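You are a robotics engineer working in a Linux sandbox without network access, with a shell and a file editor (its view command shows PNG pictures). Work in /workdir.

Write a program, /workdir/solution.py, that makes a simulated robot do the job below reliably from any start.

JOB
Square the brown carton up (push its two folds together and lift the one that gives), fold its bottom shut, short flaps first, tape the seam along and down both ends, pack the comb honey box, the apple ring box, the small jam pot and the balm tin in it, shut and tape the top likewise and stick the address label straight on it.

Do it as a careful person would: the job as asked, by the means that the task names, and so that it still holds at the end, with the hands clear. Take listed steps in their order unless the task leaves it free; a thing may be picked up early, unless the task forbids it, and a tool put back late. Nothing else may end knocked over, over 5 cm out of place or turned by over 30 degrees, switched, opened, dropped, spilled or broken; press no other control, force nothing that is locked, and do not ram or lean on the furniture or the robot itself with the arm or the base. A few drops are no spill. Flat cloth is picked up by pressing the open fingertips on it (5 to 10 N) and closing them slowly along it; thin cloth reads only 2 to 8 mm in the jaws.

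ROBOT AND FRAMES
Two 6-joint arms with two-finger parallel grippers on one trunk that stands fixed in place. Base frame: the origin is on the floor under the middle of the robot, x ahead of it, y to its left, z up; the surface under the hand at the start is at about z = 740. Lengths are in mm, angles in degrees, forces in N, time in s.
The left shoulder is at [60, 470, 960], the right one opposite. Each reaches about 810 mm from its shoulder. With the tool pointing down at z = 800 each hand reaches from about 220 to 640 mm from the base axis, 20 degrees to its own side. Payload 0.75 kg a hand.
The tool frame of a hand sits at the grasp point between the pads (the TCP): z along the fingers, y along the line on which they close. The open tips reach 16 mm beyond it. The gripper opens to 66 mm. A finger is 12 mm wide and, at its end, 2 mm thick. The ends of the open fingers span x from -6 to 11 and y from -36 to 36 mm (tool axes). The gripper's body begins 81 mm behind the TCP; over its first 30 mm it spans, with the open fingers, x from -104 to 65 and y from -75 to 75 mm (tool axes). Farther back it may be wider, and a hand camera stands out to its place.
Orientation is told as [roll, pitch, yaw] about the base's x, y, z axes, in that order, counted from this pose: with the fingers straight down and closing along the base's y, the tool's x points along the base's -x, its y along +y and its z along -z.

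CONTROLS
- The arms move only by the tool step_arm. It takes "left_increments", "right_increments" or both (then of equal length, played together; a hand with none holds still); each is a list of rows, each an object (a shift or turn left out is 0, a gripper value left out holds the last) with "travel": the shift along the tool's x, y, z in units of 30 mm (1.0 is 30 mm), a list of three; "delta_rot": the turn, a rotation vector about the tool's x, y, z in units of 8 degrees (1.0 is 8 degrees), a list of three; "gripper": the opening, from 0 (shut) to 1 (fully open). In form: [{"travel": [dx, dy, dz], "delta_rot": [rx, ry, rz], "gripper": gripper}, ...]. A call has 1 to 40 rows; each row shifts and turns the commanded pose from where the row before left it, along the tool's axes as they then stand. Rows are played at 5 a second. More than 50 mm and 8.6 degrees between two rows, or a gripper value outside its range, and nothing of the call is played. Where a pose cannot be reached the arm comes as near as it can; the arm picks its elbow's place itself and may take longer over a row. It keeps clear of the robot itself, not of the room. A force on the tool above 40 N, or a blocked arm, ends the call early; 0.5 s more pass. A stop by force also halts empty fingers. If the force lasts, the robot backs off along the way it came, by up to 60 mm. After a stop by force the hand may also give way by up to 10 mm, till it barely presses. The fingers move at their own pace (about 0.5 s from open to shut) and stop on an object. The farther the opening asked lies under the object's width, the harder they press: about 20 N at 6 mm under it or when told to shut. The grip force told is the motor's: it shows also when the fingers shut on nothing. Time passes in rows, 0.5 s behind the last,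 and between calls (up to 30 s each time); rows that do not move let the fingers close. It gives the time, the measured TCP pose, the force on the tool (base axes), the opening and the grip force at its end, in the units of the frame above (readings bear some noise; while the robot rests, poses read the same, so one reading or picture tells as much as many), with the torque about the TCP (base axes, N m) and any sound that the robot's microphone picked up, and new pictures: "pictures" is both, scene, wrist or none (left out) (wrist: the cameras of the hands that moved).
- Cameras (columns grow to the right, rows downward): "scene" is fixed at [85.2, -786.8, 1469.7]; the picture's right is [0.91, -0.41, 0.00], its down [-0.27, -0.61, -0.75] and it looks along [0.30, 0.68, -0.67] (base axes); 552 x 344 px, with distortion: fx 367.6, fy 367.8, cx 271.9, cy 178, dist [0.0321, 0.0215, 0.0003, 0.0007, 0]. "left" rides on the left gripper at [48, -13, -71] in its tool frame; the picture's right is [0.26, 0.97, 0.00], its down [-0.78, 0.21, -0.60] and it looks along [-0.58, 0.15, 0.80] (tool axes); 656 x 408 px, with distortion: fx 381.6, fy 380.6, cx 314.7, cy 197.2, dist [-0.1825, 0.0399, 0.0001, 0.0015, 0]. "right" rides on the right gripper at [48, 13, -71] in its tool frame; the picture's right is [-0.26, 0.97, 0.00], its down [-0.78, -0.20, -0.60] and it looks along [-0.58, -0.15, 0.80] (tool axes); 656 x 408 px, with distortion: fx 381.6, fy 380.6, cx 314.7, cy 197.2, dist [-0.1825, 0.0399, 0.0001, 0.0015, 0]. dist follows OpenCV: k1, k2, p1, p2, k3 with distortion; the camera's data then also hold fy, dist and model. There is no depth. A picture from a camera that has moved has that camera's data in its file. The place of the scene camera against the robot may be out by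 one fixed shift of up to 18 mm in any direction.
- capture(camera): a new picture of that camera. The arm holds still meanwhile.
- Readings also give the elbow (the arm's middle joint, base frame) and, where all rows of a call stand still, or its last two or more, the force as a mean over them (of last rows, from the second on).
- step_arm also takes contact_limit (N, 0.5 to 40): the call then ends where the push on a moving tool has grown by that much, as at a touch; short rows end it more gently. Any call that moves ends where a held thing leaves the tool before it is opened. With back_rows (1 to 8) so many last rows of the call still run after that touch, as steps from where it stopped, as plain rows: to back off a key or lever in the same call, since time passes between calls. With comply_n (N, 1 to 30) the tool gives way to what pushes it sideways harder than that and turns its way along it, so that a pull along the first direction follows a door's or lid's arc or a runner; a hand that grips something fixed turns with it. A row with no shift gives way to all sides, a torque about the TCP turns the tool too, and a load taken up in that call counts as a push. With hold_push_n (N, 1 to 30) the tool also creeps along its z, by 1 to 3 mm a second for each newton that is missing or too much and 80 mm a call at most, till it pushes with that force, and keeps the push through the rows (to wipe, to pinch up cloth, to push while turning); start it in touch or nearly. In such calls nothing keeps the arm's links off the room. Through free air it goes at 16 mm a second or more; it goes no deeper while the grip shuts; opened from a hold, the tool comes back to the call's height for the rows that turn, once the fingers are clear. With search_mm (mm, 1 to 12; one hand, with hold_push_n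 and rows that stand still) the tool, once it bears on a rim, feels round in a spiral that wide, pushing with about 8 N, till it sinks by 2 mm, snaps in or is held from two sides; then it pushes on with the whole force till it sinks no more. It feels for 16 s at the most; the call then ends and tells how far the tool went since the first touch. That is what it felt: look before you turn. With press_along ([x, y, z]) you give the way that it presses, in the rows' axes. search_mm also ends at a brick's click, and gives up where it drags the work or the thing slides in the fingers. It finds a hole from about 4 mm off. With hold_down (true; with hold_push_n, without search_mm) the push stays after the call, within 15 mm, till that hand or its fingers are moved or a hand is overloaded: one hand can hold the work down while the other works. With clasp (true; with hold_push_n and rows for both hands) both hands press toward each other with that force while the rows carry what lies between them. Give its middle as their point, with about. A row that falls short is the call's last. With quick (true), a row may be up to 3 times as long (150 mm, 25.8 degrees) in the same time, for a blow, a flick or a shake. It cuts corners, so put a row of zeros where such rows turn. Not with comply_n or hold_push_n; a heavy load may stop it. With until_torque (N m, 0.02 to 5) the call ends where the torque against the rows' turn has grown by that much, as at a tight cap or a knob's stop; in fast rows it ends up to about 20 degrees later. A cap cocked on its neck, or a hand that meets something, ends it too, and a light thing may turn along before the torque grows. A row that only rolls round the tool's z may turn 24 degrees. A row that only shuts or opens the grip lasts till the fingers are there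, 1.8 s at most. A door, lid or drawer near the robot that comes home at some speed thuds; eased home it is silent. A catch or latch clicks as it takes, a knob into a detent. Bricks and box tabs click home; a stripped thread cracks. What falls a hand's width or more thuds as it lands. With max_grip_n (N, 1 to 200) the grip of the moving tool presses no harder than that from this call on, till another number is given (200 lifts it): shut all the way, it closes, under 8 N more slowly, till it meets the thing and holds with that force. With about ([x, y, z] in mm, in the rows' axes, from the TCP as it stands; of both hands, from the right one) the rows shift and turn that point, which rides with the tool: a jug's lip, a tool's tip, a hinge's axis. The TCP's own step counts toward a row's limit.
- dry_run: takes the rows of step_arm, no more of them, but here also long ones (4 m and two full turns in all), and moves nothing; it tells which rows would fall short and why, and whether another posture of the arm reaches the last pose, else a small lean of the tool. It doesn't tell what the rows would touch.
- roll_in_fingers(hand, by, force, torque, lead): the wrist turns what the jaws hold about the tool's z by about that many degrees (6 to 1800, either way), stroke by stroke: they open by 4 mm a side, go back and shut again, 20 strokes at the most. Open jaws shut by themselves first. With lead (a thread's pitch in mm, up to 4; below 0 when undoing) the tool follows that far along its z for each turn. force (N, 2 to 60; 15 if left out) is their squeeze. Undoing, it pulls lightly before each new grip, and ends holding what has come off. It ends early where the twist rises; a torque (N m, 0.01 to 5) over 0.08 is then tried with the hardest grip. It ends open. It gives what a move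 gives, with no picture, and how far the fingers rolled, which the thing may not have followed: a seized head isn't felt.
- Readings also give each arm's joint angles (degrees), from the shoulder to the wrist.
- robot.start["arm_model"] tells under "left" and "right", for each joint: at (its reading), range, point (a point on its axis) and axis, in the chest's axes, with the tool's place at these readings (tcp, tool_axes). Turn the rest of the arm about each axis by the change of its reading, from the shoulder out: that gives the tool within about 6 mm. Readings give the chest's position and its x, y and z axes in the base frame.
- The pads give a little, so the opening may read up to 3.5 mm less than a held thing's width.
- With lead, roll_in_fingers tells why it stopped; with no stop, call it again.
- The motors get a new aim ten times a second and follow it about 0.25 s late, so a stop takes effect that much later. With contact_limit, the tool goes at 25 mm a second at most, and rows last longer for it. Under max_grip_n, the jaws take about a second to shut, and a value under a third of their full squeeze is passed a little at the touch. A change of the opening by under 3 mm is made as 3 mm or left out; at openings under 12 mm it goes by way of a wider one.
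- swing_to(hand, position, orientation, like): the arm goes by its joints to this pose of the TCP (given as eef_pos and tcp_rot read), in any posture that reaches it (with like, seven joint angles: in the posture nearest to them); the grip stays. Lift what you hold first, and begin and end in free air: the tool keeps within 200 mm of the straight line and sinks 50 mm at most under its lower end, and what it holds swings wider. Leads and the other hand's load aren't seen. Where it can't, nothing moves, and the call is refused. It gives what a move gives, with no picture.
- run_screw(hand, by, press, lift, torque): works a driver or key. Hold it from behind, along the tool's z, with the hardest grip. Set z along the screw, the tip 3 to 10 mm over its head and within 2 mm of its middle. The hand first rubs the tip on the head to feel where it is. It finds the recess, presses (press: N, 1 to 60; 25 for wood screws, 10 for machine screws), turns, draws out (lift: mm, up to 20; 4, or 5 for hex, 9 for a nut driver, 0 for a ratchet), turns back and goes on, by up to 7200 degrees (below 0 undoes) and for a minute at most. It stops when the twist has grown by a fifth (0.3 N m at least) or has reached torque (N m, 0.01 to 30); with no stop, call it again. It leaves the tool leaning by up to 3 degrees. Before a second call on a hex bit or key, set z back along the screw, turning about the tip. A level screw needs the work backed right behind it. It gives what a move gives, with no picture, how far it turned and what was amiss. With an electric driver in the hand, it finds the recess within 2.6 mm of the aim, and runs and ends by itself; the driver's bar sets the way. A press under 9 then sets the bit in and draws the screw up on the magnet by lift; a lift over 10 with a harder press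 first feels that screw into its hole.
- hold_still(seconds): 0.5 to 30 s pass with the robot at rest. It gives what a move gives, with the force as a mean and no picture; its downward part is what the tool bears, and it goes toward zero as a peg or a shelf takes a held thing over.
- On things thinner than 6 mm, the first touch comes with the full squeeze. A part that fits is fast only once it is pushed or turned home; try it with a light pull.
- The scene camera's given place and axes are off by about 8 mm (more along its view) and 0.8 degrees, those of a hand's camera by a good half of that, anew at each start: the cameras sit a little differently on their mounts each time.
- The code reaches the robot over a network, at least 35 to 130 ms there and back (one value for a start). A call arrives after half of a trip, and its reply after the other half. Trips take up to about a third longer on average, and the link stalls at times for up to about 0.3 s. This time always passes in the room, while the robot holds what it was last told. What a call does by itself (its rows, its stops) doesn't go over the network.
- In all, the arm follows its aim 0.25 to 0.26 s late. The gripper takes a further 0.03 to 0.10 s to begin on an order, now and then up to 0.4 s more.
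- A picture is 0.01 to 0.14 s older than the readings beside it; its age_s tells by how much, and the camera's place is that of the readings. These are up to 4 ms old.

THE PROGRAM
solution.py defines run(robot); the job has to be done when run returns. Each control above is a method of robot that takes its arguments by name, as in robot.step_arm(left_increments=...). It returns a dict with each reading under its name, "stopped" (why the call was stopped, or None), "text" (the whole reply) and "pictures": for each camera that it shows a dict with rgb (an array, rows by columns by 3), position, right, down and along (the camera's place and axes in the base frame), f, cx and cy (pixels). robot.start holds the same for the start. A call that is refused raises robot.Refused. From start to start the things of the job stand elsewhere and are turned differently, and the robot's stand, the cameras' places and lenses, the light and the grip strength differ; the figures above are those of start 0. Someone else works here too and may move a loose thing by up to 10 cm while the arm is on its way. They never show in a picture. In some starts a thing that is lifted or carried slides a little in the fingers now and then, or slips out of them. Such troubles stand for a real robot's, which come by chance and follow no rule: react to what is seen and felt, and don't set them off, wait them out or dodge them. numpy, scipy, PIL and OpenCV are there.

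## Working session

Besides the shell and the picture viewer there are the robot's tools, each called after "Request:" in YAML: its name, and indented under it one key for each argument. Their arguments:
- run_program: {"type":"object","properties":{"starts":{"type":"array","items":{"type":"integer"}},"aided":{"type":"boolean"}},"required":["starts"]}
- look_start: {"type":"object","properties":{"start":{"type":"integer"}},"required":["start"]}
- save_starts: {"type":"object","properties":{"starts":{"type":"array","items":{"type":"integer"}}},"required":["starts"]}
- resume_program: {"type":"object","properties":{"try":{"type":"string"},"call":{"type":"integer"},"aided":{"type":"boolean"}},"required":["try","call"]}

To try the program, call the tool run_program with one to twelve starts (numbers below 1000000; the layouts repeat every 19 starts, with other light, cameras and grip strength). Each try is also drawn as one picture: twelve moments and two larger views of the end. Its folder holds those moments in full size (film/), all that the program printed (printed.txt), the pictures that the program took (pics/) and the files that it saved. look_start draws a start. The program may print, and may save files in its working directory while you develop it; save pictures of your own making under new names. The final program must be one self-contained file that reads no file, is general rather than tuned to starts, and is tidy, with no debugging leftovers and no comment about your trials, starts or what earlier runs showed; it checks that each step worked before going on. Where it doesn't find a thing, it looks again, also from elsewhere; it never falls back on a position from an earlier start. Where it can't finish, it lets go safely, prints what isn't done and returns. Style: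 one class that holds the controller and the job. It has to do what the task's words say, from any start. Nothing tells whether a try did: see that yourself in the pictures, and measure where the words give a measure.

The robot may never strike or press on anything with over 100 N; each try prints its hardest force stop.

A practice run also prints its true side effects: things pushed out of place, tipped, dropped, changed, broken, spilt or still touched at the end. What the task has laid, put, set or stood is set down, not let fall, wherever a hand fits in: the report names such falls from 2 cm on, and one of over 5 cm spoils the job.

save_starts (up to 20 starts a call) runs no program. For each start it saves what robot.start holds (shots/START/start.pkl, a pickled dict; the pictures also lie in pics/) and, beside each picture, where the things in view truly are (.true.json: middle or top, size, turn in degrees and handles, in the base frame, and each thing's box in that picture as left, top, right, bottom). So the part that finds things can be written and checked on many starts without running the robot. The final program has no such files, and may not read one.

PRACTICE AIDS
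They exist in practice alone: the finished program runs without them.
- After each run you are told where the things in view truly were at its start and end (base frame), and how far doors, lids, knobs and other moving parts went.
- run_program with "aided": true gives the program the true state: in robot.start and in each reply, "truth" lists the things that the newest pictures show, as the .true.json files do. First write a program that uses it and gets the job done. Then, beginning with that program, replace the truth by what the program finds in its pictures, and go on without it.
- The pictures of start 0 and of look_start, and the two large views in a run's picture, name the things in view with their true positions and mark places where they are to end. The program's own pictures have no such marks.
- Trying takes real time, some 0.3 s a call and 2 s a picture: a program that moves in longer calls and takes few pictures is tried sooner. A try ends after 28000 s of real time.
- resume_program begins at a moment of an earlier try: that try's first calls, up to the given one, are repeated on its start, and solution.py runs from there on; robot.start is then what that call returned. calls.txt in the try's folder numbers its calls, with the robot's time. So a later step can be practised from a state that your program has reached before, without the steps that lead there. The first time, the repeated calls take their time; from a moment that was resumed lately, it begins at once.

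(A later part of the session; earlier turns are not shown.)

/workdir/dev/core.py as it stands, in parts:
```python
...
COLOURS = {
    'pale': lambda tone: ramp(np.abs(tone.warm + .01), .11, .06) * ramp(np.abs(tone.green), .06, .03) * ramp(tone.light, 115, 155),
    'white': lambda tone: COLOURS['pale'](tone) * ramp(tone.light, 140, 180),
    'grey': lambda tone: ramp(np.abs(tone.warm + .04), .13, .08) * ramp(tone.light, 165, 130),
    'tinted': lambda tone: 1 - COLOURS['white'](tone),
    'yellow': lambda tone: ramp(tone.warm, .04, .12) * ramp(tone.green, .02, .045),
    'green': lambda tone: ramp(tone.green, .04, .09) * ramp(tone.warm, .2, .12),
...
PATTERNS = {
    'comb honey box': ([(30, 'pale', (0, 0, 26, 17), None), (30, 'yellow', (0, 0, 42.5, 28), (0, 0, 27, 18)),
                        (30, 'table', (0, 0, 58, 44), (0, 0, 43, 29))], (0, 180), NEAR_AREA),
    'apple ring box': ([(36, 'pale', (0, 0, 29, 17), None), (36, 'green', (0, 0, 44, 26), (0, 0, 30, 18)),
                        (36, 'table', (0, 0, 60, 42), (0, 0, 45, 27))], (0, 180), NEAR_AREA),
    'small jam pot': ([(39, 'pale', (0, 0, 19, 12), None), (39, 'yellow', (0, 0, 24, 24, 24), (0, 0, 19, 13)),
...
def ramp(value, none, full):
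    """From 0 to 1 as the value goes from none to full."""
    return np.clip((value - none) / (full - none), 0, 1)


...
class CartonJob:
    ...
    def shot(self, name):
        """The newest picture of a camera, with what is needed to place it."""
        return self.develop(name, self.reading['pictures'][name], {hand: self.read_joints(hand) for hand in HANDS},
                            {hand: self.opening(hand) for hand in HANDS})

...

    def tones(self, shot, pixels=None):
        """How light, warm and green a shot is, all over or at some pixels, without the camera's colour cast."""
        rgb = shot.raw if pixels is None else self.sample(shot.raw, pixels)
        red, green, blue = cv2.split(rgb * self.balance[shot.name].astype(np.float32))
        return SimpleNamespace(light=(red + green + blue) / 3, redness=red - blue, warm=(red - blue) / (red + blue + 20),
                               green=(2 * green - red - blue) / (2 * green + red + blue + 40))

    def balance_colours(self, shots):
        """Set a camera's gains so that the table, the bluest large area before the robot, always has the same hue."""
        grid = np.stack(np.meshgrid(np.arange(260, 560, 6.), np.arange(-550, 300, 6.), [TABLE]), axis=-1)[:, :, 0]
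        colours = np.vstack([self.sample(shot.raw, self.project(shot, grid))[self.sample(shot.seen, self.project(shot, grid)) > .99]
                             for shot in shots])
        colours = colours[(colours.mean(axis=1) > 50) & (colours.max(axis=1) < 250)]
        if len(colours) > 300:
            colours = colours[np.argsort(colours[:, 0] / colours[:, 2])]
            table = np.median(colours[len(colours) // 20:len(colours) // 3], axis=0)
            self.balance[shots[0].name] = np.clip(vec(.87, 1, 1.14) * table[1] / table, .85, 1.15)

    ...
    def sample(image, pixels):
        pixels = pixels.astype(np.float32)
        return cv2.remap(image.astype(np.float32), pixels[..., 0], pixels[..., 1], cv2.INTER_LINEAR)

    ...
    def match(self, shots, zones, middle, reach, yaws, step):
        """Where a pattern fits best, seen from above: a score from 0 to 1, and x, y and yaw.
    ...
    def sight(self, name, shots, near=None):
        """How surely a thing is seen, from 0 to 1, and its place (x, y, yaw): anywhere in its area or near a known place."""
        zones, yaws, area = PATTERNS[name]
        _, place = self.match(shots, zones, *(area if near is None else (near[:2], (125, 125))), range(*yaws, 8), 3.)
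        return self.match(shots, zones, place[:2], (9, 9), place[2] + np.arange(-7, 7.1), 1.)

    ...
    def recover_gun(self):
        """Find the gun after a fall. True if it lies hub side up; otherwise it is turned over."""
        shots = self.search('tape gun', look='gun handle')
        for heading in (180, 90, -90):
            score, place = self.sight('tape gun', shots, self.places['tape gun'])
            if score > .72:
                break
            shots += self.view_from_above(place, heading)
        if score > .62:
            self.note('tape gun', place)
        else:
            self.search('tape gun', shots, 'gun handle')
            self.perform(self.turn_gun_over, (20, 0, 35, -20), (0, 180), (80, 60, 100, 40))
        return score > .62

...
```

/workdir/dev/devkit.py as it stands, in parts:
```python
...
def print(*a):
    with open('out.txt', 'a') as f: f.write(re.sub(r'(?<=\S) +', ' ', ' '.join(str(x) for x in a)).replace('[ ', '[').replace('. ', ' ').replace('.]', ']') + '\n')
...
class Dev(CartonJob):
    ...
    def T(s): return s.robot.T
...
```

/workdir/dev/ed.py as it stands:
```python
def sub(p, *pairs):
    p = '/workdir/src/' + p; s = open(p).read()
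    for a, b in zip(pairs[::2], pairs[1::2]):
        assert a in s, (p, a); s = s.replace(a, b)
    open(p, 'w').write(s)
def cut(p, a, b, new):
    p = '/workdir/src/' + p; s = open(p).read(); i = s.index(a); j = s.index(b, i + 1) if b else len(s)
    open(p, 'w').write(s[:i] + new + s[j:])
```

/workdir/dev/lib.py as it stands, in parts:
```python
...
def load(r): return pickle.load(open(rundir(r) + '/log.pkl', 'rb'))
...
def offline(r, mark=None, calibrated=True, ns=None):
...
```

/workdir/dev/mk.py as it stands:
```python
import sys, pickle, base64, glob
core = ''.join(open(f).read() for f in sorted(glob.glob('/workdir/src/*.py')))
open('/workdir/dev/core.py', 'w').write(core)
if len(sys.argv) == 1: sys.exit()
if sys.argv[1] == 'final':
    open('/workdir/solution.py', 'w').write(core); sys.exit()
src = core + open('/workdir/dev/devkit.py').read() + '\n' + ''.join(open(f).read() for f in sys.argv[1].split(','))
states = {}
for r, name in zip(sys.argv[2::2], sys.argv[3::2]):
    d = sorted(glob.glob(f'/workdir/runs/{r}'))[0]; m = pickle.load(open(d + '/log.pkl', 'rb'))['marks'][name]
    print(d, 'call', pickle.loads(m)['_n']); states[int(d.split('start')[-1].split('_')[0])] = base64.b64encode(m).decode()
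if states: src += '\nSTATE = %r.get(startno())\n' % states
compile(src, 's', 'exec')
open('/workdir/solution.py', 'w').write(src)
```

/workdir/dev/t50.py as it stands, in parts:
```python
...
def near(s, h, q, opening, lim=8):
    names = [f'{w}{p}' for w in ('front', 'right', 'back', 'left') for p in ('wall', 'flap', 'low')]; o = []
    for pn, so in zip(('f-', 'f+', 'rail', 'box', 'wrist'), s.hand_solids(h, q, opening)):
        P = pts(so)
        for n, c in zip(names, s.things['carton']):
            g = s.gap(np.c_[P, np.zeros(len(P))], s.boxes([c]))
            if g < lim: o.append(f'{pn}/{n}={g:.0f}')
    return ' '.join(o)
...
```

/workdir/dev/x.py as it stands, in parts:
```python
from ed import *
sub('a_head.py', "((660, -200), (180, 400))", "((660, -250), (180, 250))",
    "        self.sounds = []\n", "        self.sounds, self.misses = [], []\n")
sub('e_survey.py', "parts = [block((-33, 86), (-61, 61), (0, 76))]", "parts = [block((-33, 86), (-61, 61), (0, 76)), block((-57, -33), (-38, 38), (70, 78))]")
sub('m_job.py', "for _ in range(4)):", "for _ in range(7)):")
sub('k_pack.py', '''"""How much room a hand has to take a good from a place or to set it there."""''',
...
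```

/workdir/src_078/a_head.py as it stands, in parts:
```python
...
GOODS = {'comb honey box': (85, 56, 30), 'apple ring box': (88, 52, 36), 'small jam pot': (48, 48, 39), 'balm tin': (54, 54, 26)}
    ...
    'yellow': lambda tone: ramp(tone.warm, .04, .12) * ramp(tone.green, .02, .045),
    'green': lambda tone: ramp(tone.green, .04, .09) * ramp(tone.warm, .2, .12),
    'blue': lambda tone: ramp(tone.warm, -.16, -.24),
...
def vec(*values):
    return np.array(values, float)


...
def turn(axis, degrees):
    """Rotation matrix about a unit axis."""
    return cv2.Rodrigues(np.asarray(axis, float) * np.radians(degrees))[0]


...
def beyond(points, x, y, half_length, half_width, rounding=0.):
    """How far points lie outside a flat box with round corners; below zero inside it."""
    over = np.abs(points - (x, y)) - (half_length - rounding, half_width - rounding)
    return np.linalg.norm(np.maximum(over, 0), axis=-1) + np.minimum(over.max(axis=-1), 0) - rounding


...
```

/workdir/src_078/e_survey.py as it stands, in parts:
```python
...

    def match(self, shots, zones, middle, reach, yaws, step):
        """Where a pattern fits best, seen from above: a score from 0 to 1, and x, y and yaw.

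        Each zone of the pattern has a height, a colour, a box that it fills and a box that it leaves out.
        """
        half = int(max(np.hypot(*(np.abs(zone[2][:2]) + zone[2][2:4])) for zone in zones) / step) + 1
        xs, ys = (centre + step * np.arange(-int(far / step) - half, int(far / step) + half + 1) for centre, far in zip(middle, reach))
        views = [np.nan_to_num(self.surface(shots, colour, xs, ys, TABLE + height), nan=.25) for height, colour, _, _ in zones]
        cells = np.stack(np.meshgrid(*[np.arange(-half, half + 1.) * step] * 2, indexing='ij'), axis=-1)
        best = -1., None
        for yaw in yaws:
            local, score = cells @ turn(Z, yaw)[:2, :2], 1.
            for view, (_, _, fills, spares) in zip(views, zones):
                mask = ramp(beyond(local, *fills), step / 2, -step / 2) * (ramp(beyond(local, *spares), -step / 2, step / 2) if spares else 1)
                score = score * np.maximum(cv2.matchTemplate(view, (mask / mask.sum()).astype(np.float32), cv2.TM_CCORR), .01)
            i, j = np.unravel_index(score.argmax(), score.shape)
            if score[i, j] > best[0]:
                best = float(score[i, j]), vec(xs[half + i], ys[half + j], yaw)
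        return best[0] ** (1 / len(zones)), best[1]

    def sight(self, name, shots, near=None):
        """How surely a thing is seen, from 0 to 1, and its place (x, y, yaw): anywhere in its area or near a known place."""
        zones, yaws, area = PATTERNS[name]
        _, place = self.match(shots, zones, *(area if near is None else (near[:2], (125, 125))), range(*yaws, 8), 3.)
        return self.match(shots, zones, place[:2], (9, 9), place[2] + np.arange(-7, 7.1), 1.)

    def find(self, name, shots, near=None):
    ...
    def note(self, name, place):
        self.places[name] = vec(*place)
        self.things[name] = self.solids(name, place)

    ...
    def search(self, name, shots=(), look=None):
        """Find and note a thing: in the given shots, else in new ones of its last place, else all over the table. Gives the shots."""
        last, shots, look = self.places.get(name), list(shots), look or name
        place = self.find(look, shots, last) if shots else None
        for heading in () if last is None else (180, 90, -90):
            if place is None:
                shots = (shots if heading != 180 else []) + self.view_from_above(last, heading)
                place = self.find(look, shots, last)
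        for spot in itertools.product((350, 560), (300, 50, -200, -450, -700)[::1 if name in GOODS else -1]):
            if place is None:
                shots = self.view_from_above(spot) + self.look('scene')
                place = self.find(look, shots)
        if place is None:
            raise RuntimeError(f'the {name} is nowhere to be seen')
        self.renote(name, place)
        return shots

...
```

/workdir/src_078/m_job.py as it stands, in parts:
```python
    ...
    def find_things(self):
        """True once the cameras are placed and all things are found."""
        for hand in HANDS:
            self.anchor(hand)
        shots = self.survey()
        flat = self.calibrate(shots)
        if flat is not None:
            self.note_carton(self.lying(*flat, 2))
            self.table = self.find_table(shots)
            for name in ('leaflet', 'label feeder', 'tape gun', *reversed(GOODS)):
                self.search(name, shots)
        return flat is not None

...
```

View /workdir/v/m.png

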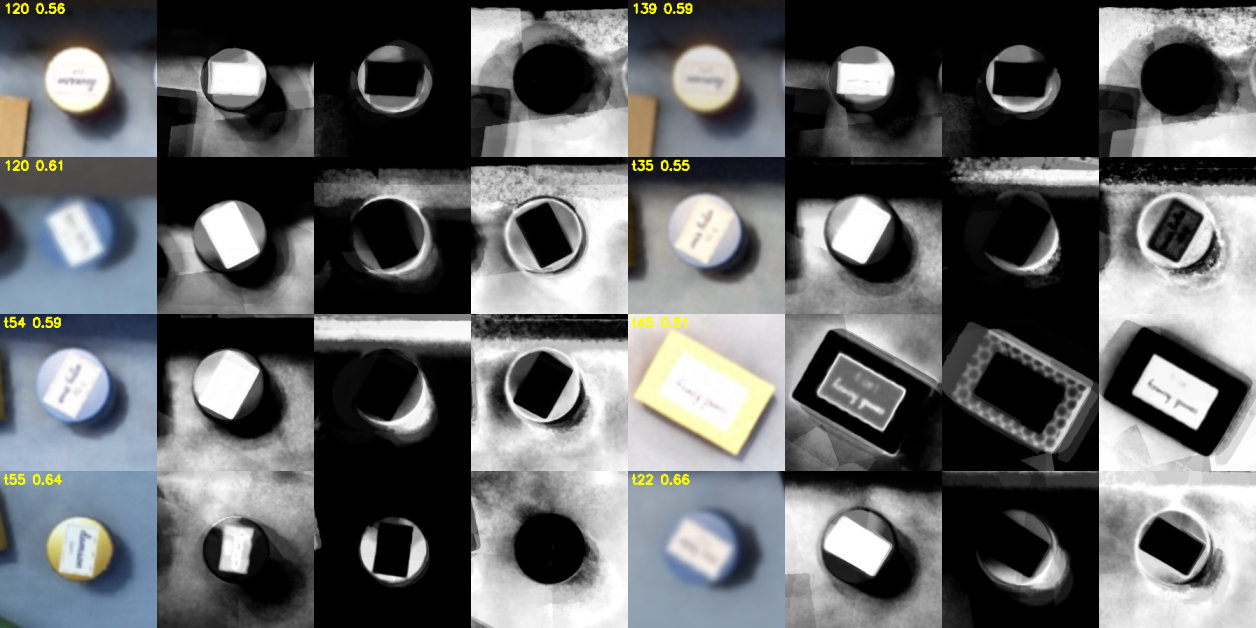

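```bash
cd /workdir/dev; grep -n "COLOURS\[\|'white'\|'pale'\|\.redness" ../src/*.py | grep -v "a_head" | cut -c1-220; cat ../src/l_label.py | head -70; grep -n "def has" -A22 ../src/k_pack.py; grep -n "def keeps" -A22 ../src/*.py | cut -d- -f3- | head -40
```

```text
../src/d_fit.py:133:        return (tone.warm > .11) & (tone.warm < .55), tone.warm < -.07, tone.redness
../src/d_fit.py:137:        return (tone.warm > .11) & (tone.warm < .55), tone.warm < .07, tone.redness
../src/e_survey.py:21:                total += weight * COLOURS[colour](self.tones(shot, pixels))
../src/l_label.py:48:        zones = [(height, 'white', (0, 0, 57, 38), None), (height, 'tinted', (0, 0, 63, 44), (0, 0, 57, 38))]

    # ---------------------------------------------------------------- labelling

    def take_label(self, pitch, skew):
        """Pinch the end of the label that overhangs its feeder, and draw it off. False if the feeder has been moved."""
        x, y, heading = self.places['label feeder']

        def at(back, up, opening):
            return tip(vec(x, y, LABEL_TOP + up) - turn(Z, heading) @ X * (LABEL[0] / 2 - 12 + back), pointing(heading + skew, pitch, -90), opening)

        self.travel('left', *at(40, 10, 24))
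        if not self.rehearsal and not self.still_there('label feeder', 'left'):
            return False
        self.move(at(25, 0, 24), rest=1)
        self.settle('left')
        self.move(at(0, -1, 24), speed=30, rest=1)
        self.grip('left', 0)
        self.move([at(12, 2, 0), at(40, 15, 0), at(60, 130, 0)], speed=50)
        self.label_grip = turn(Y, 27 - pitch) @ pointing(skew, pitch, -90)
        self.load['left'] = [(3, 0, 45, 25), (3, 0, 85, 30)]
        return True

    def lay_label(self, heading, pitch, flip):
        """Lay the label along the far flap, its free end first; pin it with the right hand, let go and rub it down."""
        def left(slope, back=0, up=0, opening=0):
            reach = LABEL[0] - 12
            return self.deck(*tip(vec(LABEL[0] / 2 - reach * cos(slope) - back, 44, 5 + reach * sin(slope) + up), self.label_grip, opening))

        def right(along, up, opening=44):
            return self.deck(*tip(vec(along, 44, 3 + up), pointing(180 + heading, pitch, flip), opening, (3 + 5 * cos(flip), 0, 17)))

        def dabs(alongs, opening):
            return [right(along, up, opening) for along in alongs for up in (12, -6, -6, 12)]

        self.travel('left', *left(36, 0, 45))
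        self.load['left'] = []
        self.move(left(36, 0, 12), rest=1)
        self.settle('left', tolerance=1)
        self.move([left(slope) for slope in (36, 27, 18, 9, 2)], speed=30)
        self.travel('right', *right(42, 50))
        self.move(right=dabs((42, 4), 44)[:-1], speed=40)
        self.move([left(2, 0, 4, 10), left(2, 25, 5, 10), left(2, 70, 60, 10)], speed=30)
        self.move(right=[right(4, 12)] + dabs((-28, -47), 58) + dabs((-40, 0, 40), 16) + dabs((48, 26, -4), 58) + [right(0, 70)], speed=45)

    def label_on_carton(self, shots):
        """How surely the label is seen on the carton, and by how many degrees it is askew."""
        height = self.deck(2 * Z, Z)[0][2] - TABLE
        zones = [(height, 'white', (0, 0, 57, 38), None), (height, 'tinted', (0, 0, 63, 44), (0, 0, 57, 38))]
        score, place = self.match(shots, zones, self.deck(44 * Y, Z)[0][:2], (50, 40), self.carton_yaw() + np.arange(-24, 25.), 2.)
        return score, place[2] - self.carton_yaw()

    def stick_label(self):
        """True once the label is on the carton."""
        self.park('right')
        self.search('label feeder')
        if self.perform(self.take_label, (16, 20, 25, 30), (0, -8, 8, -16, 16, -24), touch=('label feeder',)):
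            self.perform(self.lay_label, (0, 20, -20, 40, -40), (70, 55, 80), (0, 180))
            self.park('left')
            score, askew = self.label_on_carton(self.locate(*HANDS))
            if score > .5 and abs(askew) > 6:
                print(f'The label is {abs(askew):.0f} degrees askew.')
            return score > .5
        return False
91:    def has(self, hand, name):
92-        return abs(self.opening(hand) + 1.5 - GOODS[name][1]) < 5
93-
94-    def keeps(self, hand, name):
95-        """False if a thing has slipped out of the hand. It is then looked for where it may have fallen."""
96-        if self.opening(hand) > 15:
97-            return True
98-        self.load[hand], self.in_hand = [], None
99-        self.grip(hand, OPEN, max_grip_n=200)
100-        if name in GOODS:
101-            self.search(name)
102-        else:
103-            self.insist(self.recover_gun)
104-        return False
105-
106-    def set_down(self, hand, name, place, style):
107-        self.travel(hand, *self.good_grasp(name, place, style, 80, 0))
108-        if not self.keeps(hand, name):
109-            return
110-        self.move(**{hand: self.good_grasp(name, place, style, 20, 0)})
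111-        self.move(**{hand: self.good_grasp(name, place, style, -2, 0)}, speed=35, rest=1)
112-        self.grip(hand, OPEN, max_grip_n=200)
113-        self.load[hand] = []
../src/k_pack.py:94:    def keeps(self, hand, name):
        """False if a thing has slipped out of the hand. It is then looked for where it may have fallen."""
        if self.opening(hand) > 15:
            return True
        self.load[hand], self.in_hand = [], None
        self.grip(hand, OPEN, max_grip_n=200)
        if name in GOODS:
            self.search(name)
        else:
            self.insist(self.recover_gun)
        return False

    def set_down(self, hand, name, place, style):
        self.travel(hand, *self.good_grasp(name, place, style, 80, 0))
        if not self.keeps(hand, name):
            return
        self.move(**{hand: self.good_grasp(name, place, style, 20, 0)})
        self.move(**{hand: self.good_grasp(name, place, style, -2, 0)}, speed=35, rest=1)
        self.grip(hand, OPEN, max_grip_n=200)
        self.load[hand] = []
        self.note(name, place)
        self.shift(hand, 80 * Z, speed=90)
```

```bash
cd /workdir/dev; cat > p81.py <<'EOF'
from ed import *
sub('a_head.py',
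"""    'pale': lambda tone: ramp(np.abs(tone.warm + .01), .11, .06) * ramp(np.abs(tone.green), .06, .03) * ramp(tone.light, 115, 155),
""",
"""    'pale': lambda tone: (ramp(tone.plain, .11, .06) * np.maximum(ramp(tone.warm, -.12, -.07), ramp(tone.light, 215, 240))
                          * ramp(np.abs(tone.green), .06, .03) * ramp(tone.light, 115, 155)),
""",
"""ramp(tone.warm, .04, .12) * ramp(tone.green, .02, .045)""", """ramp(tone.plain, .03, .1) * ramp(tone.green, .02, .045)""")
cut('c_camera.py', '    def tones(self', '    def balance_colours', '''    def tones(self, shot, pixels=None):
        """How light, warm and green a shot is, all over or at some pixels, with the table's hue evened out; plain is warm without that."""
        rgb = shot.raw.astype(np.float32) if pixels is None else self.sample(shot.raw, pixels)
        red, green, blue = cv2.split(rgb * self.balance[shot.name].astype(np.float32))
        return SimpleNamespace(light=(red + green + blue) / 3, redness=red - blue, warm=(red - blue) / (red + blue + 20),
                               plain=(rgb[..., 0] - rgb[..., 2]) / (rgb[..., 0] + rgb[..., 2] + 20),
                               green=(2 * green - red - blue) / (2 * green + red + blue + 40))

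''')
EOF
cp core.py core_old.py; python3 p81.py; python3 mk.py
cat > t95.py <<'EOF'
import os; os.environ['OMP_NUM_THREADS'] = '1'
from lib import *
import core, core_old
from multiprocessing import Pool
NEW = dict(core.COLOURS); OLD = dict(core_old.COLOURS)
runs = {}
for d in sorted(glob.glob('/workdir/runs/0[5-8]*_start*')):
    if os.path.exists(d + '/log.pkl') and os.path.exists(d + '/c004_left.png') and os.path.exists(d + '/c014_left.png'): runs[int(d.split('start')[-1].split('_')[0])] = os.path.basename(d)
def one(k):
    cv2.setNumThreads(1); r = runs[k]; s, shots, D = offline(r, ns=range(3, 15)); o = f'{k:4d}'
    for n in ('small jam pot', 'comb honey box', 'balm tin', 'apple ring box', 'label feeder', 'leaflet'):
        core.COLOURS.update(NEW); sc, p = s.sight(n, shots)
        base = s.surface
        def hidden(shots, colour, xs, ys, z):
            v = base(shots, colour, xs, ys, z); m = np.hypot(xs[:, None] - p[0], ys[None] - p[1]) < {'leaflet': 230, 'label feeder': 75}.get(n, 40); v[m] = colour == 'table'; return v
        s.surface = hidden; f1 = s.match(shots, PATTERNS[n][0], *PATTERNS[n][2], range(*PATTERNS[n][1], 15), 4.)[0]
        core.COLOURS.update(OLD); f0 = s.match(shots, PATTERNS[n][0], *PATTERNS[n][2], range(*PATTERNS[n][1], 15), 4.)[0]; del s.surface
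        s0, p0 = s.match(shots, PATTERNS[n][0], p[:2], (9, 9), p[2] + np.arange(-7, 7.1), 1.)
        o += f' | {100 * s0:.0f}>{100 * sc:.0f} f{100 * f0:.0f}>{100 * f1:.0f}' + ('' if np.abs(p - p0)[:2].max() < 1.5 else f' d{np.abs(p - p0)[:2].max():.0f}')
    return o
if __name__ == '__main__':
    for o in Pool(2).imap(one, [int(a) for a in sys.argv[1:]]): print(o, flush=True)
EOF
time python3 t95.py 133 136 45 35 120 139 54 55 141 22 60 122 69 10
```

```text
 133 | 49>78 f35>50 | 52>83 f39>41 | 67>88 f32>32 | 61>91 f32>46 | 72>94 f49>59 | 70>88 f54>66
 136 | 54>77 f35>50 | 54>82 f40>38 | 63>79 f30>30 | 66>88 f36>44 | 78>93 f48>58 | 60>76 f53>69 d6
  45 | 69>82 f41>65 | 51>86 f39>83 | 72>94 f44>50 | 73>90 f59>72 | 79>93 f59>59 | 84>84 f67>67
  35 | 80>77 f54>53 | 53>77 f64>64 | 55>55 f39>37 | 83>80 f41>41 | 93>91 f64>58 | 82>66 f61>54
 120 | 56>57 f52>52 | 86>86 f51>63 | 61>61 f42>42 | 93>93 f45>45 | 92>92 f62>62 | 85>85 f57>57
 139 | 59>60 f50>50 | 84>84 f44>65 | 59>59 f41>41 | 93>93 f40>40 | 93>93 f62>62 | 86>86 f57>57
  54 | 76>79 f52>52 | 72>75 f46>46 | 59>59 f48>48 | 83>83 f45>45 | 93>93 f61>63 | 76>81 f54>57
  55 | 64>70 f47>49 | 71>79 f49>45 | 88>91 f43>44 | 81>85 f41>43 | 92>95 f64>63 | 77>82 f59>62
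 141 | 74>78 f52>58 | 78>79 f46>77 | 87>88 f44>43 | 82>82 f57>56 | 94>94 f62>62 | 91>90 f62>62
  22 | 69>71 f49>49 | 78>78 f44>44 | 66>66 f43>43 | 84>84 f40>40 | 91>92 f59>59 | 71>71 f60>60
  60 | 67>71 f48>49 | 73>75 f49>53 | 64>64 f42>42 | 83>85 f41>41 | 93>93 f57>60 | 70>77 f60>62
 122 | 75>75 f51>51 | 81>79 f43>43 | 86>86 f49>50 | 85>85 f47>47 | 94>94 f56>59 | 92>90 f62>58
  69 | 64>70 f49>52 | 75>80 f46>46 | 88>90 f46>47 | 84>87 f37>37 | 93>94 f55>55 | 87>88 f69>70
  10 | 66>68 f48>56 | 75>87 f45>64 | 94>94 f50>48 | 91>91 f58>58 | 91>91 f55>56 | 69>67 f70>69
real	3m4.281s
user	5m30.221s
sys	0m11.841s
```

```bash
cd /workdir; cat src/k_pack.py
```

```text
    # ---------------------------------------------------------------- packing

    @staticmethod
    def good_grasp(name, place, style, up=0, opening=OPEN):
        """The pose that grips a good across its width. The style is the hand's turn, its tilt about the jaws and its shift along the good."""
        height, (swing, tilt, slide) = GOODS[name][2], style
        axes = turn(Z, place[2] + swing) @ frame(-Z, x=X)
        middle = vec(*place[:2], TABLE + max(9, height - 22) + 17 * cos(tilt) + 5 * abs(sin(tilt)) + up)
        return middle + slide * axes[:, 0], axes @ turn(Y, tilt), opening

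    def grasp_room(self, hand, name, place, style):
        """How much room a hand has to take a good from a place or to set it there; less in a style that has just missed."""
        own = self.things.pop(name)
        room = self.leeway(**{hand: [self.good_grasp(name, place, style, up) for up in (80, 45, 20, 0)]})
        self.things[name] = own
        return min(room, 15) - 7 * self.misses.count((hand, style))

    @staticmethod
    def grasp_styles(name):
        boxy = GOODS[name][0] > GOODS[name][1]
        return [(swing, tilt, slide) for swing in range(0, 360, 180 if boxy else 15) for tilt in (0, 12, -12, 24, -24, 36, -36)
                for slide in ((-3, -18, 12, -32, 26) if boxy else (0,))]

    def stowing_grasp(self, name, place):
        """The right hand's roomiest upright grip on a good, the only kind that fits into the carton: room and style."""
        boxy = GOODS[name][0] > GOODS[name][1]
        return max((self.grasp_room('right', name, place, style) - abs(wrap(place[2] + style[0] - 40)) / 200, style)
                   for style in ((swing, 0, -12 * boxy) for swing in range(0, 360, 180 if boxy else 30)))

    def good_gap(self, name, place):
        """How far a good at this place would be from the other things."""
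        half = (GOODS[name][0] - GOODS[name][1]) / 2
        balls = [(*vec(*place[:2], TABLE + 15) + side * half * turn(Z, place[2])[:, 0], 34 if half else 28) for side in (-1, 1)]
        return self.gap(np.array(balls), self.obstacles(name))

    def free_places(self, name, xs, ys):
        """Places on the table for a good, each with its distance from the other things."""
        places = [(x, y, yaw) for x in xs for y in ys for yaw in range(0, 180, 20 if GOODS[name][0] > GOODS[name][1] else 180)]
        return [(gap, place) for gap, place in ((self.good_gap(name, place), place) for place in places) if gap > 6 and self.on_table(place) > 30]

    def rated_grasps(self, name, place):
        """The grips on a good, best first: room, hand and style."""
        return sorted(((min(10, self.grasp_room(hand, name, place, style)) - abs(style[1]) / 30 - abs(style[2] + 3) / 8, hand, style)
                       for hand in HANDS for style in self.grasp_styles(name)), reverse=True)

    def plan_carry(self, name, places):
        """The roomiest way to carry a good to one of the rated places: room, hand, place and style."""
        best = -np.inf, None, None, None
        for pick_room, hand, style in self.rated_grasps(name, self.places[name])[:8]:
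            for rating, (x, y, yaw) in sorted(places, reverse=True)[:20]:
                for spin in range(0, 360, 180 if GOODS[name][0] > GOODS[name][1] else 45):
                    if min(pick_room, rating) > best[0]:
                        room = min(pick_room, rating, self.grasp_room(hand, name, (x, y, yaw + spin), style))
                        best = max(best, (room, hand, (x, y, yaw + spin), style), key=lambda plan: plan[0])
        return best

    def plan_relay(self, name):
        """How to bring a good to where the right hand can grip it upright."""
        return self.plan_carry(name, [(min(gap, self.stowing_grasp(name, place)[0]), place)
                                      for gap, place in self.free_places(name, range(295, 420, 20), range(-45, 70, 15))])

    def plan_aside(self, name):
        """How to put a good out of the way."""
        return self.plan_carry(name, [(gap / 4, place) for gap, place in self.free_places(name, range(310, 500, 30), range(150, 400, 30))])

    def pick(self, hand, name, style):
        """True if the hand has the good."""
        self.travel(hand, *self.good_grasp(name, self.places[name], style, 80))
        if not self.still_there(name, hand):
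            return False
        self.move(**{hand: self.good_grasp(name, self.places[name], style, 35)}, rest=1)
        self.settle(hand, tolerance=1)
        if not self.still_there(name, hand):
            return False
        grasp = self.good_grasp(name, self.places[name], style)
        self.move(**{hand: grasp}, speed=50)
        if self.pose(hand)[0][2] < grasp[0][2] + 9:
            self.grip(hand, 0, max_grip_n=9)
        if not self.has(hand, name):
            self.misses.append((hand, style))
            self.grip(hand, OPEN, max_grip_n=200)
            self.shift(hand, 80 * Z, speed=90)
            return False
        (position, axes), self.style, self.misses = self.goal_pose(hand), style, []
        middle, along = self.things.pop(name)[0].mean(axis=0), turn(Z, self.places[name][2])[:, 0] * (GOODS[name][0] - GOODS[name][1]) / 2
        self.load[hand] = [(*(middle + side * along - position) @ axes, 32) for side in (-1, 1)]
        self.shift(hand, 80 * Z, speed=90)
        return self.keeps(hand, name)

    def has(self, hand, name):
        return abs(self.opening(hand) + 1.5 - GOODS[name][1]) < 5

    def keeps(self, hand, name):
        """False if a thing has slipped out of the hand. It is then looked for where it may have fallen."""
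        if self.opening(hand) > 15:
            return True
        self.load[hand], self.in_hand = [], None
        self.grip(hand, OPEN, max_grip_n=200)
        if name in GOODS:
            self.search(name)
        else:
            self.insist(self.recover_gun)
        return False

    def set_down(self, hand, name, place, style):
        self.travel(hand, *self.good_grasp(name, place, style, 80, 0))
        if not self.keeps(hand, name):
            return
        self.move(**{hand: self.good_grasp(name, place, style, 20, 0)})
        self.move(**{hand: self.good_grasp(name, place, style, -2, 0)}, speed=35, rest=1)
        self.grip(hand, OPEN, max_grip_n=200)
        self.load[hand] = []
        self.note(name, place)
        self.shift(hand, 80 * Z, speed=90)

    def carry(self, name, plan):
        room, hand, place, style = plan
        if room < -2:
            raise RuntimeError(f'there is no room to move the {name}')
        self.park(HANDS[hand == 'left'])
        if self.pick(hand, name, style):
            self.set_down(hand, name, place, style)

    def drag_good(self, name):
        """Slide a good that no hand can grip to a roomier place, with the finger ends pressed on its top."""
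        start = self.places[name]
        least = min(3, self.good_gap(name, start) - 1)
        ends = [start + turn(Z, heading) @ X * far for heading in range(0, 360, 30) for far in (35, 60, 90)]
        ends = [end for end in ends if end[0] > min(start[0], 290) and all(self.good_gap(name, place) > least for place in np.linspace(start, end, 6))]
        end = max(ends, key=lambda end: self.rated_grasps(name, end)[0][0] - np.linalg.norm(end - start) / 40, default=start)
        if ends and self.drag(name, vec(*start[:2], TABLE + GOODS[name][2]), end - start, tilts=(0, 12, -12, 24, -24, 36, -36)):
            self.note(name, end)

    def relay(self, name):
        """Bring a good within the right hand's reach, after putting aside the goods that are in the way."""
        plan = self.plan_relay(name)
        if plan[0] < 1:
            self.drag_good(name)
            plan = self.plan_relay(name)
        for other in [other for other in GOODS if other in self.places and other != name]:
            if plan[0] < 3:
                solids = self.things.pop(other)
                better = self.plan_relay(name)
                self.things[other] = solids
                if better[0] > plan[0] + 1:
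                    self.carry(other, self.plan_aside(other))
                    plan = self.plan_relay(name)
        self.carry(name, plan)

    def stow(self, name, end, lean):
        """Lower the held good at one end of the carton, leaning so that it comes to lie by a long wall. False if it is lost on the way."""
        _, width, height = GOODS[name]
        axes, side = turn(X, lean) @ frame(-Z, x=end * X), np.sign(lean)
        floor = -96 + width / 2 * sin(abs(lean)) + (max(9, height - 22) + 17) * cos(lean)

        def at(aside, up, opening=None):
            return self.deck(vec(42 * end, 83 * sin(lean) + side * aside, up), axes, opening)

        self.travel('right', *at(8, 150))
        if not self.keeps('right', name):
            return False
        self.move(right=at(8, 75), rest=1)
        self.settle('right')
        self.move(right=[at(8, 28), at(-5, 14), at(-5, -20), at(3, floor + 12)], speed=50)
        self.move(right=at(5, floor - 1), speed=25, rest=1)
        self.grip('right', min(OPEN, width + 12), max_grip_n=200)
        self.load['right'] = []
        self.move(right=[at(-6, floor + 25), at(-3, 14), at(5, 28), at(5, 130)], speed=60)
        del self.places[name]
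        return True

    def pack_good(self, name, end, lean):
        """True once the good is in the carton."""
        if self.stowing_grasp(name, self.places[name])[0] < 3:
            self.relay(name)
        self.park('left')
        room, style = self.stowing_grasp(name, self.places[name])
        return room > -2 and self.pick('right', name, style) and self.stow(name, end, lean)

    def pack_goods(self):
        for name, end, lean in zip(GOODS, (-1, 1, -1, 1), (25, 25, -15, -15)):
            self.insist(self.pack_good, name, end, lean)
        self.locate(*HANDS)
```

```bash
cd /workdir/dev; cat > p82.py <<'EOF'
from ed import *
sub('a_head.py',
"""ramp(tone.plain, .03, .1) * ramp(tone.green, .02, .045)""", """ramp(tone.plain - tone.green, 0, .05) * ramp(tone.green, .02, .045)""",
"""ramp(tone.green, .04, .09) * ramp(tone.warm, .2, .12)""", """ramp(tone.green, .04, .09) * ramp(tone.plain - tone.green, .04, 0)""")
sub('e_survey.py',
"""    def match(self, shots, zones, middle, reach, yaws, step):
        \"\"\"Where a pattern fits best, seen from above: a score from 0 to 1, and x, y and yaw.

        Each zone of the pattern has a height, a colour, a box that it fills and a box that it leaves out.
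""", """    def match(self, shots, zones, middle, reach, yaws, step, others=()):
        \"\"\"Where a pattern fits best, seen from above: a score from 0 to 1, and x, y and yaw.

        Each zone of the pattern has a height, a colour, a box that it fills and a box that it leaves out.
        A fit counts less where one of the other named goods is known to lie.
""",
"""        best = -1., None
        for yaw in yaws:
            local, score = cells @ turn(Z, yaw)[:2, :2], 1.
""", """        spots = np.stack(np.meshgrid(xs[half:-half], ys[half:-half], indexing='ij'), axis=-1)
        best, likely = (-1., None), 1.
        for other in others:
            on_other = (spots - self.places[other][:2]) @ turn(Z, self.places[other][2])[:2, :2]
            likely = likely * np.where(beyond(on_other, 0, 0, *vec(*GOODS[other][:2]) / 2) < 12, .4, 1)
        for yaw in yaws:
            local, score = cells @ turn(Z, yaw)[:2, :2], likely
""",
"""        _, place = self.match(shots, zones, *(area if near is None else (near[:2], (125, 125))), range(*yaws, 8), 3.)
        return self.match(shots, zones, place[:2], (9, 9), place[2] + np.arange(-7, 7.1), 1.)
""", """        others = [other for other in GOODS if other != name and other in self.things]
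        _, place = self.match(shots, zones, *(area if near is None else (near[:2], (125, 125))), range(*yaws, 8), 3., others)
        return self.match(shots, zones, place[:2], (9, 9), place[2] + np.arange(-7, 7.1), 1., others)
""",
"""        \"\"\"Find and note a thing: in the given shots, else in new ones of its last place, else all over the table. Gives the shots.\"\"\"
""", """        \"\"\"Find and note a thing: in the given shots, else in new ones of its likeliest place, else all over the table. Gives the shots.\"\"\"
""",
"""        for heading in () if last is None else (180, 90, -90):
            if place is None:
""", """        for heading in (180, 90, -90):
            if place is None:
                last = self.sight(look, shots)[1] if last is None else last
""")
sub('m_job.py', "*reversed(GOODS)", "*GOODS")
EOF
python3 p82.py; python3 mk.py
cat > t95.py <<'EOF'
import os; os.environ['OMP_NUM_THREADS'] = '1'
from lib import *
from multiprocessing import Pool
runs = {}
for d in sorted(glob.glob('/workdir/runs/0[5-8]*_start*')):
    if os.path.exists(d + '/log.pkl') and os.path.exists(d + '/c004_left.png') and os.path.exists(d + '/c014_left.png'): runs[int(d.split('start')[-1].split('_')[0])] = os.path.basename(d)
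def one(k):
    cv2.setNumThreads(1); r = runs[k]; s, shots, D = offline(r, ns=range(3, 15)); o = f'{k:4d}'; s.things = {}; s.places = {}; T = {}
    for sh in shots: T.update(sh.T)
    E = []
    for n in GOODS:
        sc, p = s.sight(n, shots); base = s.surface; others = list(s.things)
        def hidden(shots, colour, xs, ys, z):
            v = base(shots, colour, xs, ys, z); m = np.hypot(xs[:, None] - p[0], ys[None] - p[1]) < GOODS[n][0] * .7; v[m] = colour == 'table'; return v
        s.surface = hidden; f1, fp = s.match(shots, PATTERNS[n][0], *PATTERNS[n][2], range(*PATTERNS[n][1], 15), 4., others); del s.surface
        s.note(n, p); E.append(p[:2] - T[n]['centre'][:2]); o += f' | {100 * sc:.0f} f{100 * f1:.0f}'
    return o + f'  spread {np.abs(E - np.mean(E, 0)).max():.1f}'
if __name__ == '__main__':
    for o in Pool(2).imap(one, [int(a) for a in sys.argv[1:]]): print(o, flush=True)
EOF
time python3 t95.py 133 136 45 35 120 139 54 55 141 22 60 122 69 10 2 38
```

```text
 133 | 83 f41 | 91 f47 | 78 f37 | 88 f32  spread 1.0
 136 | 82 f38 | 88 f46 | 77 f37 | 79 f30  spread 1.2
  45 | 86 f47 | 88 f37 | 82 f53 | 94 f50  spread 0.8
  35 | 65 f47 | 79 f34 | 77 f46 | 55 f33  spread 2.2
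 120 | 86 f37 | 93 f37 | 58 f45 | 61 f42  spread 2.8
 139 | 84 f37 | 93 f36 | 60 f39 | 59 f41  spread 5.0
  54 | 75 f45 | 83 f39 | 79 f48 | 59 f48  spread 3.8
  55 | 79 f45 | 85 f43 | 70 f45 | 91 f44  spread 1.0
 141 | 79 f47 | 82 f39 | 78 f50 | 88 f37  spread 0.5
  22 | 78 f39 | 84 f30 | 71 f48 | 66 f43  spread 3.0
  60 | 75 f38 | 85 f34 | 71 f46 | 64 f42  spread 2.8
 122 | 77 f43 | 85 f37 | 75 f42 | 86 f37  spread 1.8
  69 | 80 f47 | 87 f34 | 70 f46 | 90 f47  spread 1.2
  10 | 87 f47 | 91 f40 | 69 f47 | 94 f48  spread 2.8
   2 | 79 f46 | 85 f30 | 69 f46 | 86 f50  spread 2.2
  38 | 75 f46 | 89 f43 | 66 f46 | 83 f38  spread 1.2
real	1m14.019s
user	2m9.530s
sys	0m6.823s
```

```bash
cd /workdir/dev; python3 - <<'EOF'
from ed import *
sub('a_head.py', """(ramp(tone.plain, .11, .06) * np.maximum(ramp(tone.warm, -.12, -.07), ramp(tone.light, 215, 240))
                          * ramp(np.abs(tone.green), .06, .03) * ramp(tone.light, 115, 155)),""",
"""(ramp(np.minimum(tone.plain, tone.warm), .11, .06) * ramp(np.abs(tone.green), .06, .03) * ramp(tone.light, 115, 155)
                          * np.maximum(ramp(tone.warm, -.12, -.07), ramp(tone.light, 215, 240))),""")
EOF
python3 mk.py; cat ../src/f_open.py; python3 - <<'EOF'
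from lib import *
D = load('080_start42')
for x in D['log'][38:56]:
    r = x['rep']; print(x['n'], x['call'], x['kw'] if x['call'] != 'swing_to' else '', r['clock'], r['left_eef_pos'], r['left_ft_force'], r['right_eef_pos'], r['right_ft_force'], r['right_grip_width'], x['T']['left wall']['now'], x['T']['brown carton']['centre'], (r.get('stopped') or '')[:300])
EOF
```

```text
    # ---------------------------------------------------------------- opening the flat carton

    def open_carton(self, left_shift, left_spin, right_shift, right_spin):
        """Push the two folds together, the left one held down, and lift the right one over in an arc.

        The folds only give when the fingertips' edges bear on the creases themselves, so the table's height is felt first.
        """
        along, across = self.carton.axes.T[:2]
        (x, y, _), first = self.carton.middle - along * WIDTH / 2 * cos(self.carton.square), self.carton.square
        table = [TABLE, TABLE]

        def at(side, out, up, slant=1.):
            shift, spin = (left_shift, left_spin) if side > 0 else (right_shift, right_spin)
            lean, opening = 5 + slant * (14.5 + abs(spin) / 4), 0 if spin else 30 - abs(shift) / 2
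            axes = frame(along * side * sin(lean) - Z * cos(lean), x=along * side) @ turn(Z, spin)
            return tip(vec(x, y, table[side < 0] + up) + out * along + shift * across, axes, opening, (8, -2 * np.sign(spin), 17))

        def arc(angle, gap=0):
            early = max(0, 1 - angle / 60)
            return (at(1, 3 * early - 119 - gap, 0),
                    at(-1, 120 + WIDTH * cos(angle) - 11 * early + gap, WIDTH * sin(angle) + 5 * early - 4, early))

        for hand, pose in zip(HANDS, (at(1, -134, 90), at(-1, 302, 90))):
            self.travel(hand, *pose)
        if not self.rehearsal and self.carton_moved():
            return
        self.move(at(1, -134, 28), at(-1, 302, 28), rest=1)
        self.settle(*HANDS)
        self.move(at(1, -134, 13), at(-1, 302, 13), speed=30, rest=1)
        table = [min(felt, TABLE + 2.5) for felt in self.feel_down(*HANDS)]
        self.move(at(1, -129, 2), arc(first, 22)[1], speed=30, rest=1)
        self.settle('right', tolerance=.7)
        if self.move(*arc(first), speed=20, rest=1) and self.move_both([arc(first + angle) for angle in (4, 10, 16, 23, 30)], speed=25):
            self.move_both([arc(angle) for angle in (45, 60, 75, 90, 100) if angle > first + 35], speed=40, rest=3)
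        else:
            self.move_both([arc(first, 6), arc(first, 14)], speed=40)
        self.move((self.goal_pose('left')[0] + 30 * Z - 22 * along, None), (self.goal_pose('right')[0] + 50 * Z + 15 * along, None), speed=40)
        self.move((self.goal_pose('left')[0] + 130 * Z - 40 * along, None), (self.goal_pose('right')[0] + 60 * Z + 30 * along, None))
        if not self.rehearsal:
            shapes = [self.lying(x, y, self.carton_yaw(), square) for square in (65, 30, 2)]
            self.note_carton(shapes[0])
            self.locate(*HANDS, or_else=shapes[1:])

    def opening_room(self, choices):
        """The least room to open the flat carton where it lies and to stand it up. Its flaps must not reach under the robot's stand."""
        flat = self.carton
        room = np.array(self.things['carton'])[..., 0].min() - STAND_EDGE - 4
        room = min(room, self.best_style(self.open_carton, *choices)[0])
        self.note_carton(self.lying(*(flat.middle + (40 - WIDTH / 2) * flat.axes[:, 0])[:2], self.carton_yaw(), 60))
        room = min(room, self.plan_stand_up()[0] + 4)
        self.note_carton(flat)
        return room

    def make_room_to_open(self):
        """Slide the flat carton to where it opens more freely; dragged by an end, it trails after the hand. False if that doesn't help."""
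        old, least = self.carton, min(8, self.clearance('carton') - 1)

        def slide(out, shift, share=1.):
            spot, spin = old.middle + out * old.axes[:, 0], np.sign(out) * np.degrees(shift @ old.axes[:, 1] / 300)
            turned = turn(Z, share * spin)
            self.note_carton(self.shape(spot + share * shift + turned @ (old.middle - spot), turned @ old.axes, old.square, old.flaps))
            return spot + 7.5 * Z, shift, spin

        def rating(way, choices):
            for share in (1, .3, .65, 1):
                slide(*way, share)
                if self.clearance('carton') < least or self.on_table(self.carton.middle) < 70:
                    return -np.inf
            return min(12, self.opening_room(choices)) - np.linalg.norm(way[1]) / 30 - 1.5 * way[1].any()

        ways = [(out, vec(x, y, 0)) for out in (0, -160, 160) for x in range(-60, 121, 15) for y in range(-90, 91, 30)]
        ways = [(0, np.zeros(3))] + sorted(ways, key=lambda way: -rating(way, ((0, -30), (0, 20), [0], [0])))[:8]
        for way in itertools.takewhile(lambda way: way[1].any(), sorted(ways, key=lambda way: -rating(way, OPENING_STYLES))):
            moves, new = slide(*way), self.carton
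            self.note_carton(old)
            if self.drag('carton', *moves):
                self.note_carton(new)
                self.locate(*HANDS, or_else=[old])
                return True
        self.note_carton(old)
        return False

    def open_up(self):
        """True once the carton stays well open."""
        def cramped(wanted):
            return self.carton.square < 10 and self.opening_room(OPENING_STYLES) < wanted

        for _ in range(3):
            if cramped(6) and not self.make_room_to_open() and cramped(2):
                self.slide_gun(self.gun_place())
        self.perform(self.open_carton, *OPENING_STYLES)
        return self.carton.square > 45
38 step_arm {'pictures': 'none', 'left_increments': 4, 'right_increments': 4} 124.4 [322.3, 109.7, 756.8] [-0.5, 1.2, 4.2] [410.0, -337.5, 758.6] [-4.4, -0.8, 3.4] 29.8 2.0 [353.0, -30.0, 742.0] 
39 step_arm {'pictures': 'none', 'left_increments': 4, 'right_increments': 4} 125.8 [322.3, 109.7, 755.9] [-3.6, 5.7, 10.6] [410.3, -337.3, 756.1] [-5.0, -1.1, 4.7] 29.8 2.0 [353.0, -30.0, 742.0] 
40 step_arm {'pictures': 'none', 'left_increments': 4, 'right_increments': 4} 127.2 [322.6, 109.7, 755.8] [-3.6, 8.2, 14.3] [410.6, -337.3, 755.1] [-7.0, -2.8, 7.7] 30.2 2.0 [353.0, -30.0, 742.0] 
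41 step_arm {'pictures': 'none', 'right_increments': 4} 128.6 [322.7, 109.7, 755.8] [-4.6, 9.0, 13.6] [411.1, -337.5, 754.8] [-6.7, -3.7, 15.6] 31.2 2.0 [353.0, -30.0, 742.0] 
42 step_arm {'pictures': 'none', 'left_increments': 5, 'right_increments': 5} 130.2 [323.9, 103.3, 756.9] [-3.9, 5.5, 2.9] [410.5, -337.3, 758.9] [5.6, 0.5, -6.3] 29.8 2.0 [353.0, -30.0, 742.0] 
43 step_arm {'pictures': 'none', 'right_increments': 3} 131.4 [323.2, 102.7, 756.8] [-2.8, 5.9, 3.6] [406.8, -338.0, 758.8] [8.0, 1.2, -5.5] 29.8 2.0 [353.0, -30.0, 742.0] 
44 step_arm {'pictures': 'none', 'right_increments': 3} 132.7 [323.3, 102.5, 756.8] [-2.3, 3.9, 2.0] [405.7, -338.7, 758.8] [-2.0, 0.9, 2.0] 29.8 2.0 [353.0, -30.0, 742.0] 
45 step_arm {'pictures': 'none', 'right_increments': 3} 133.9 [323.4, 102.3, 756.8] [-3.9, 4.4, 3.2] [406.0, -337.9, 758.8] [-0.4, 0.0, 3.3] 29.8 2.0 [353.0, -30.0, 742.0] 
46 step_arm {'pictures': 'none', 'left_increments': 9, 'right_increments': 9} 136.3 [326.2, 95.3, 756.0] [-7.5, 19.4, 17.1] [405.5, -325.2, 757.0] [-4.7, -11.9, 3.7] 29.8 2.0 [354.0, -29.0, 742.0] 
47 step_arm {'pictures': 'none', 'left_increments': 23, 'right_increments': 23} 141.5 [326.5, 95.1, 755.9] [-0.2, 6.0, 10.7] [408.2, -314.6, 842.1] [1.0, -18.5, -2.6] 29.8 2.0 [355.0, -27.0, 767.0] 
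48 step_arm {'pictures': 'none', 'left_increments': 32, 'right_increments': 32} 144.8 [326.6, 98.2, 756.1] [-1.0, 2.1, 3.6] [423.2, -292.7, 907.0] [4.4, 1.1, 1.5] 29.8 2.0 [360.0, -19.0, 785.0] stopped in row 14 (right hand): the arm was blocked (hand on something outside); the commanded pose is now the measured one
49 swing_to  145.6 [326.7, 98.0, 756.2] [-2.8, 3.8, 0.0] [423.0, -293.2, 906.8] [2.4, 1.3, 1.8] 29.8 2.0 [360.0, -20.0, 785.0] 
50 swing_to  146.5 [326.8, 98.0, 756.3] [-2.0, 2.7, 0.9] [422.9, -293.3, 906.8] [-3.4, -2.2, -3.0] 29.8 2.0 [360.0, -20.0, 785.0] 
51 step_arm {'pictures': 'none', 'left_increments': 9, 'right_increments': 9} 148.9 [323.8, 119.9, 784.2] [4.8, -6.3, -6.4] [426.0, -308.4, 956.8] [-0.8, 1.3, -6.0] 29.8 2.0 [360.0, -26.0, 742.0] 
52 step_arm {'pictures': 'none', 'left_increments': 7, 'right_increments': 7} 150.9 [319.2, 160.3, 916.3] [0.0, 0.4, -6.0] [430.0, -337.6, 1017.1] [0.4, 0.8, -5.5] 29.8 2.0 [360.0, -26.0, 742.0] 
53 step_arm {'pictures': 'wrist', 'left_increments': 14} 154.4 [301.8, 145.1, 1100.7] [6.2, -4.4, 1.6] [430.5, -338.5, 1020.3] [-0.6, -0.8, -3.7] 29.8 2.0 [360.0, -26.0, 742.0] 
54 step_arm {'pictures': 'wrist', 'right_increments': 21} 159.4 [301.4, 145.5, 1100.6] [5.0, -3.1, -0.3] [311.1, -269.6, 1117.4] [3.9, 1.8, -1.1] 65.8 2.0 [360.0, -26.0, 742.0] Traceback (most recent call last):
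  File "<stdin>", line 4, in <module>
KeyError: 'clock'
```

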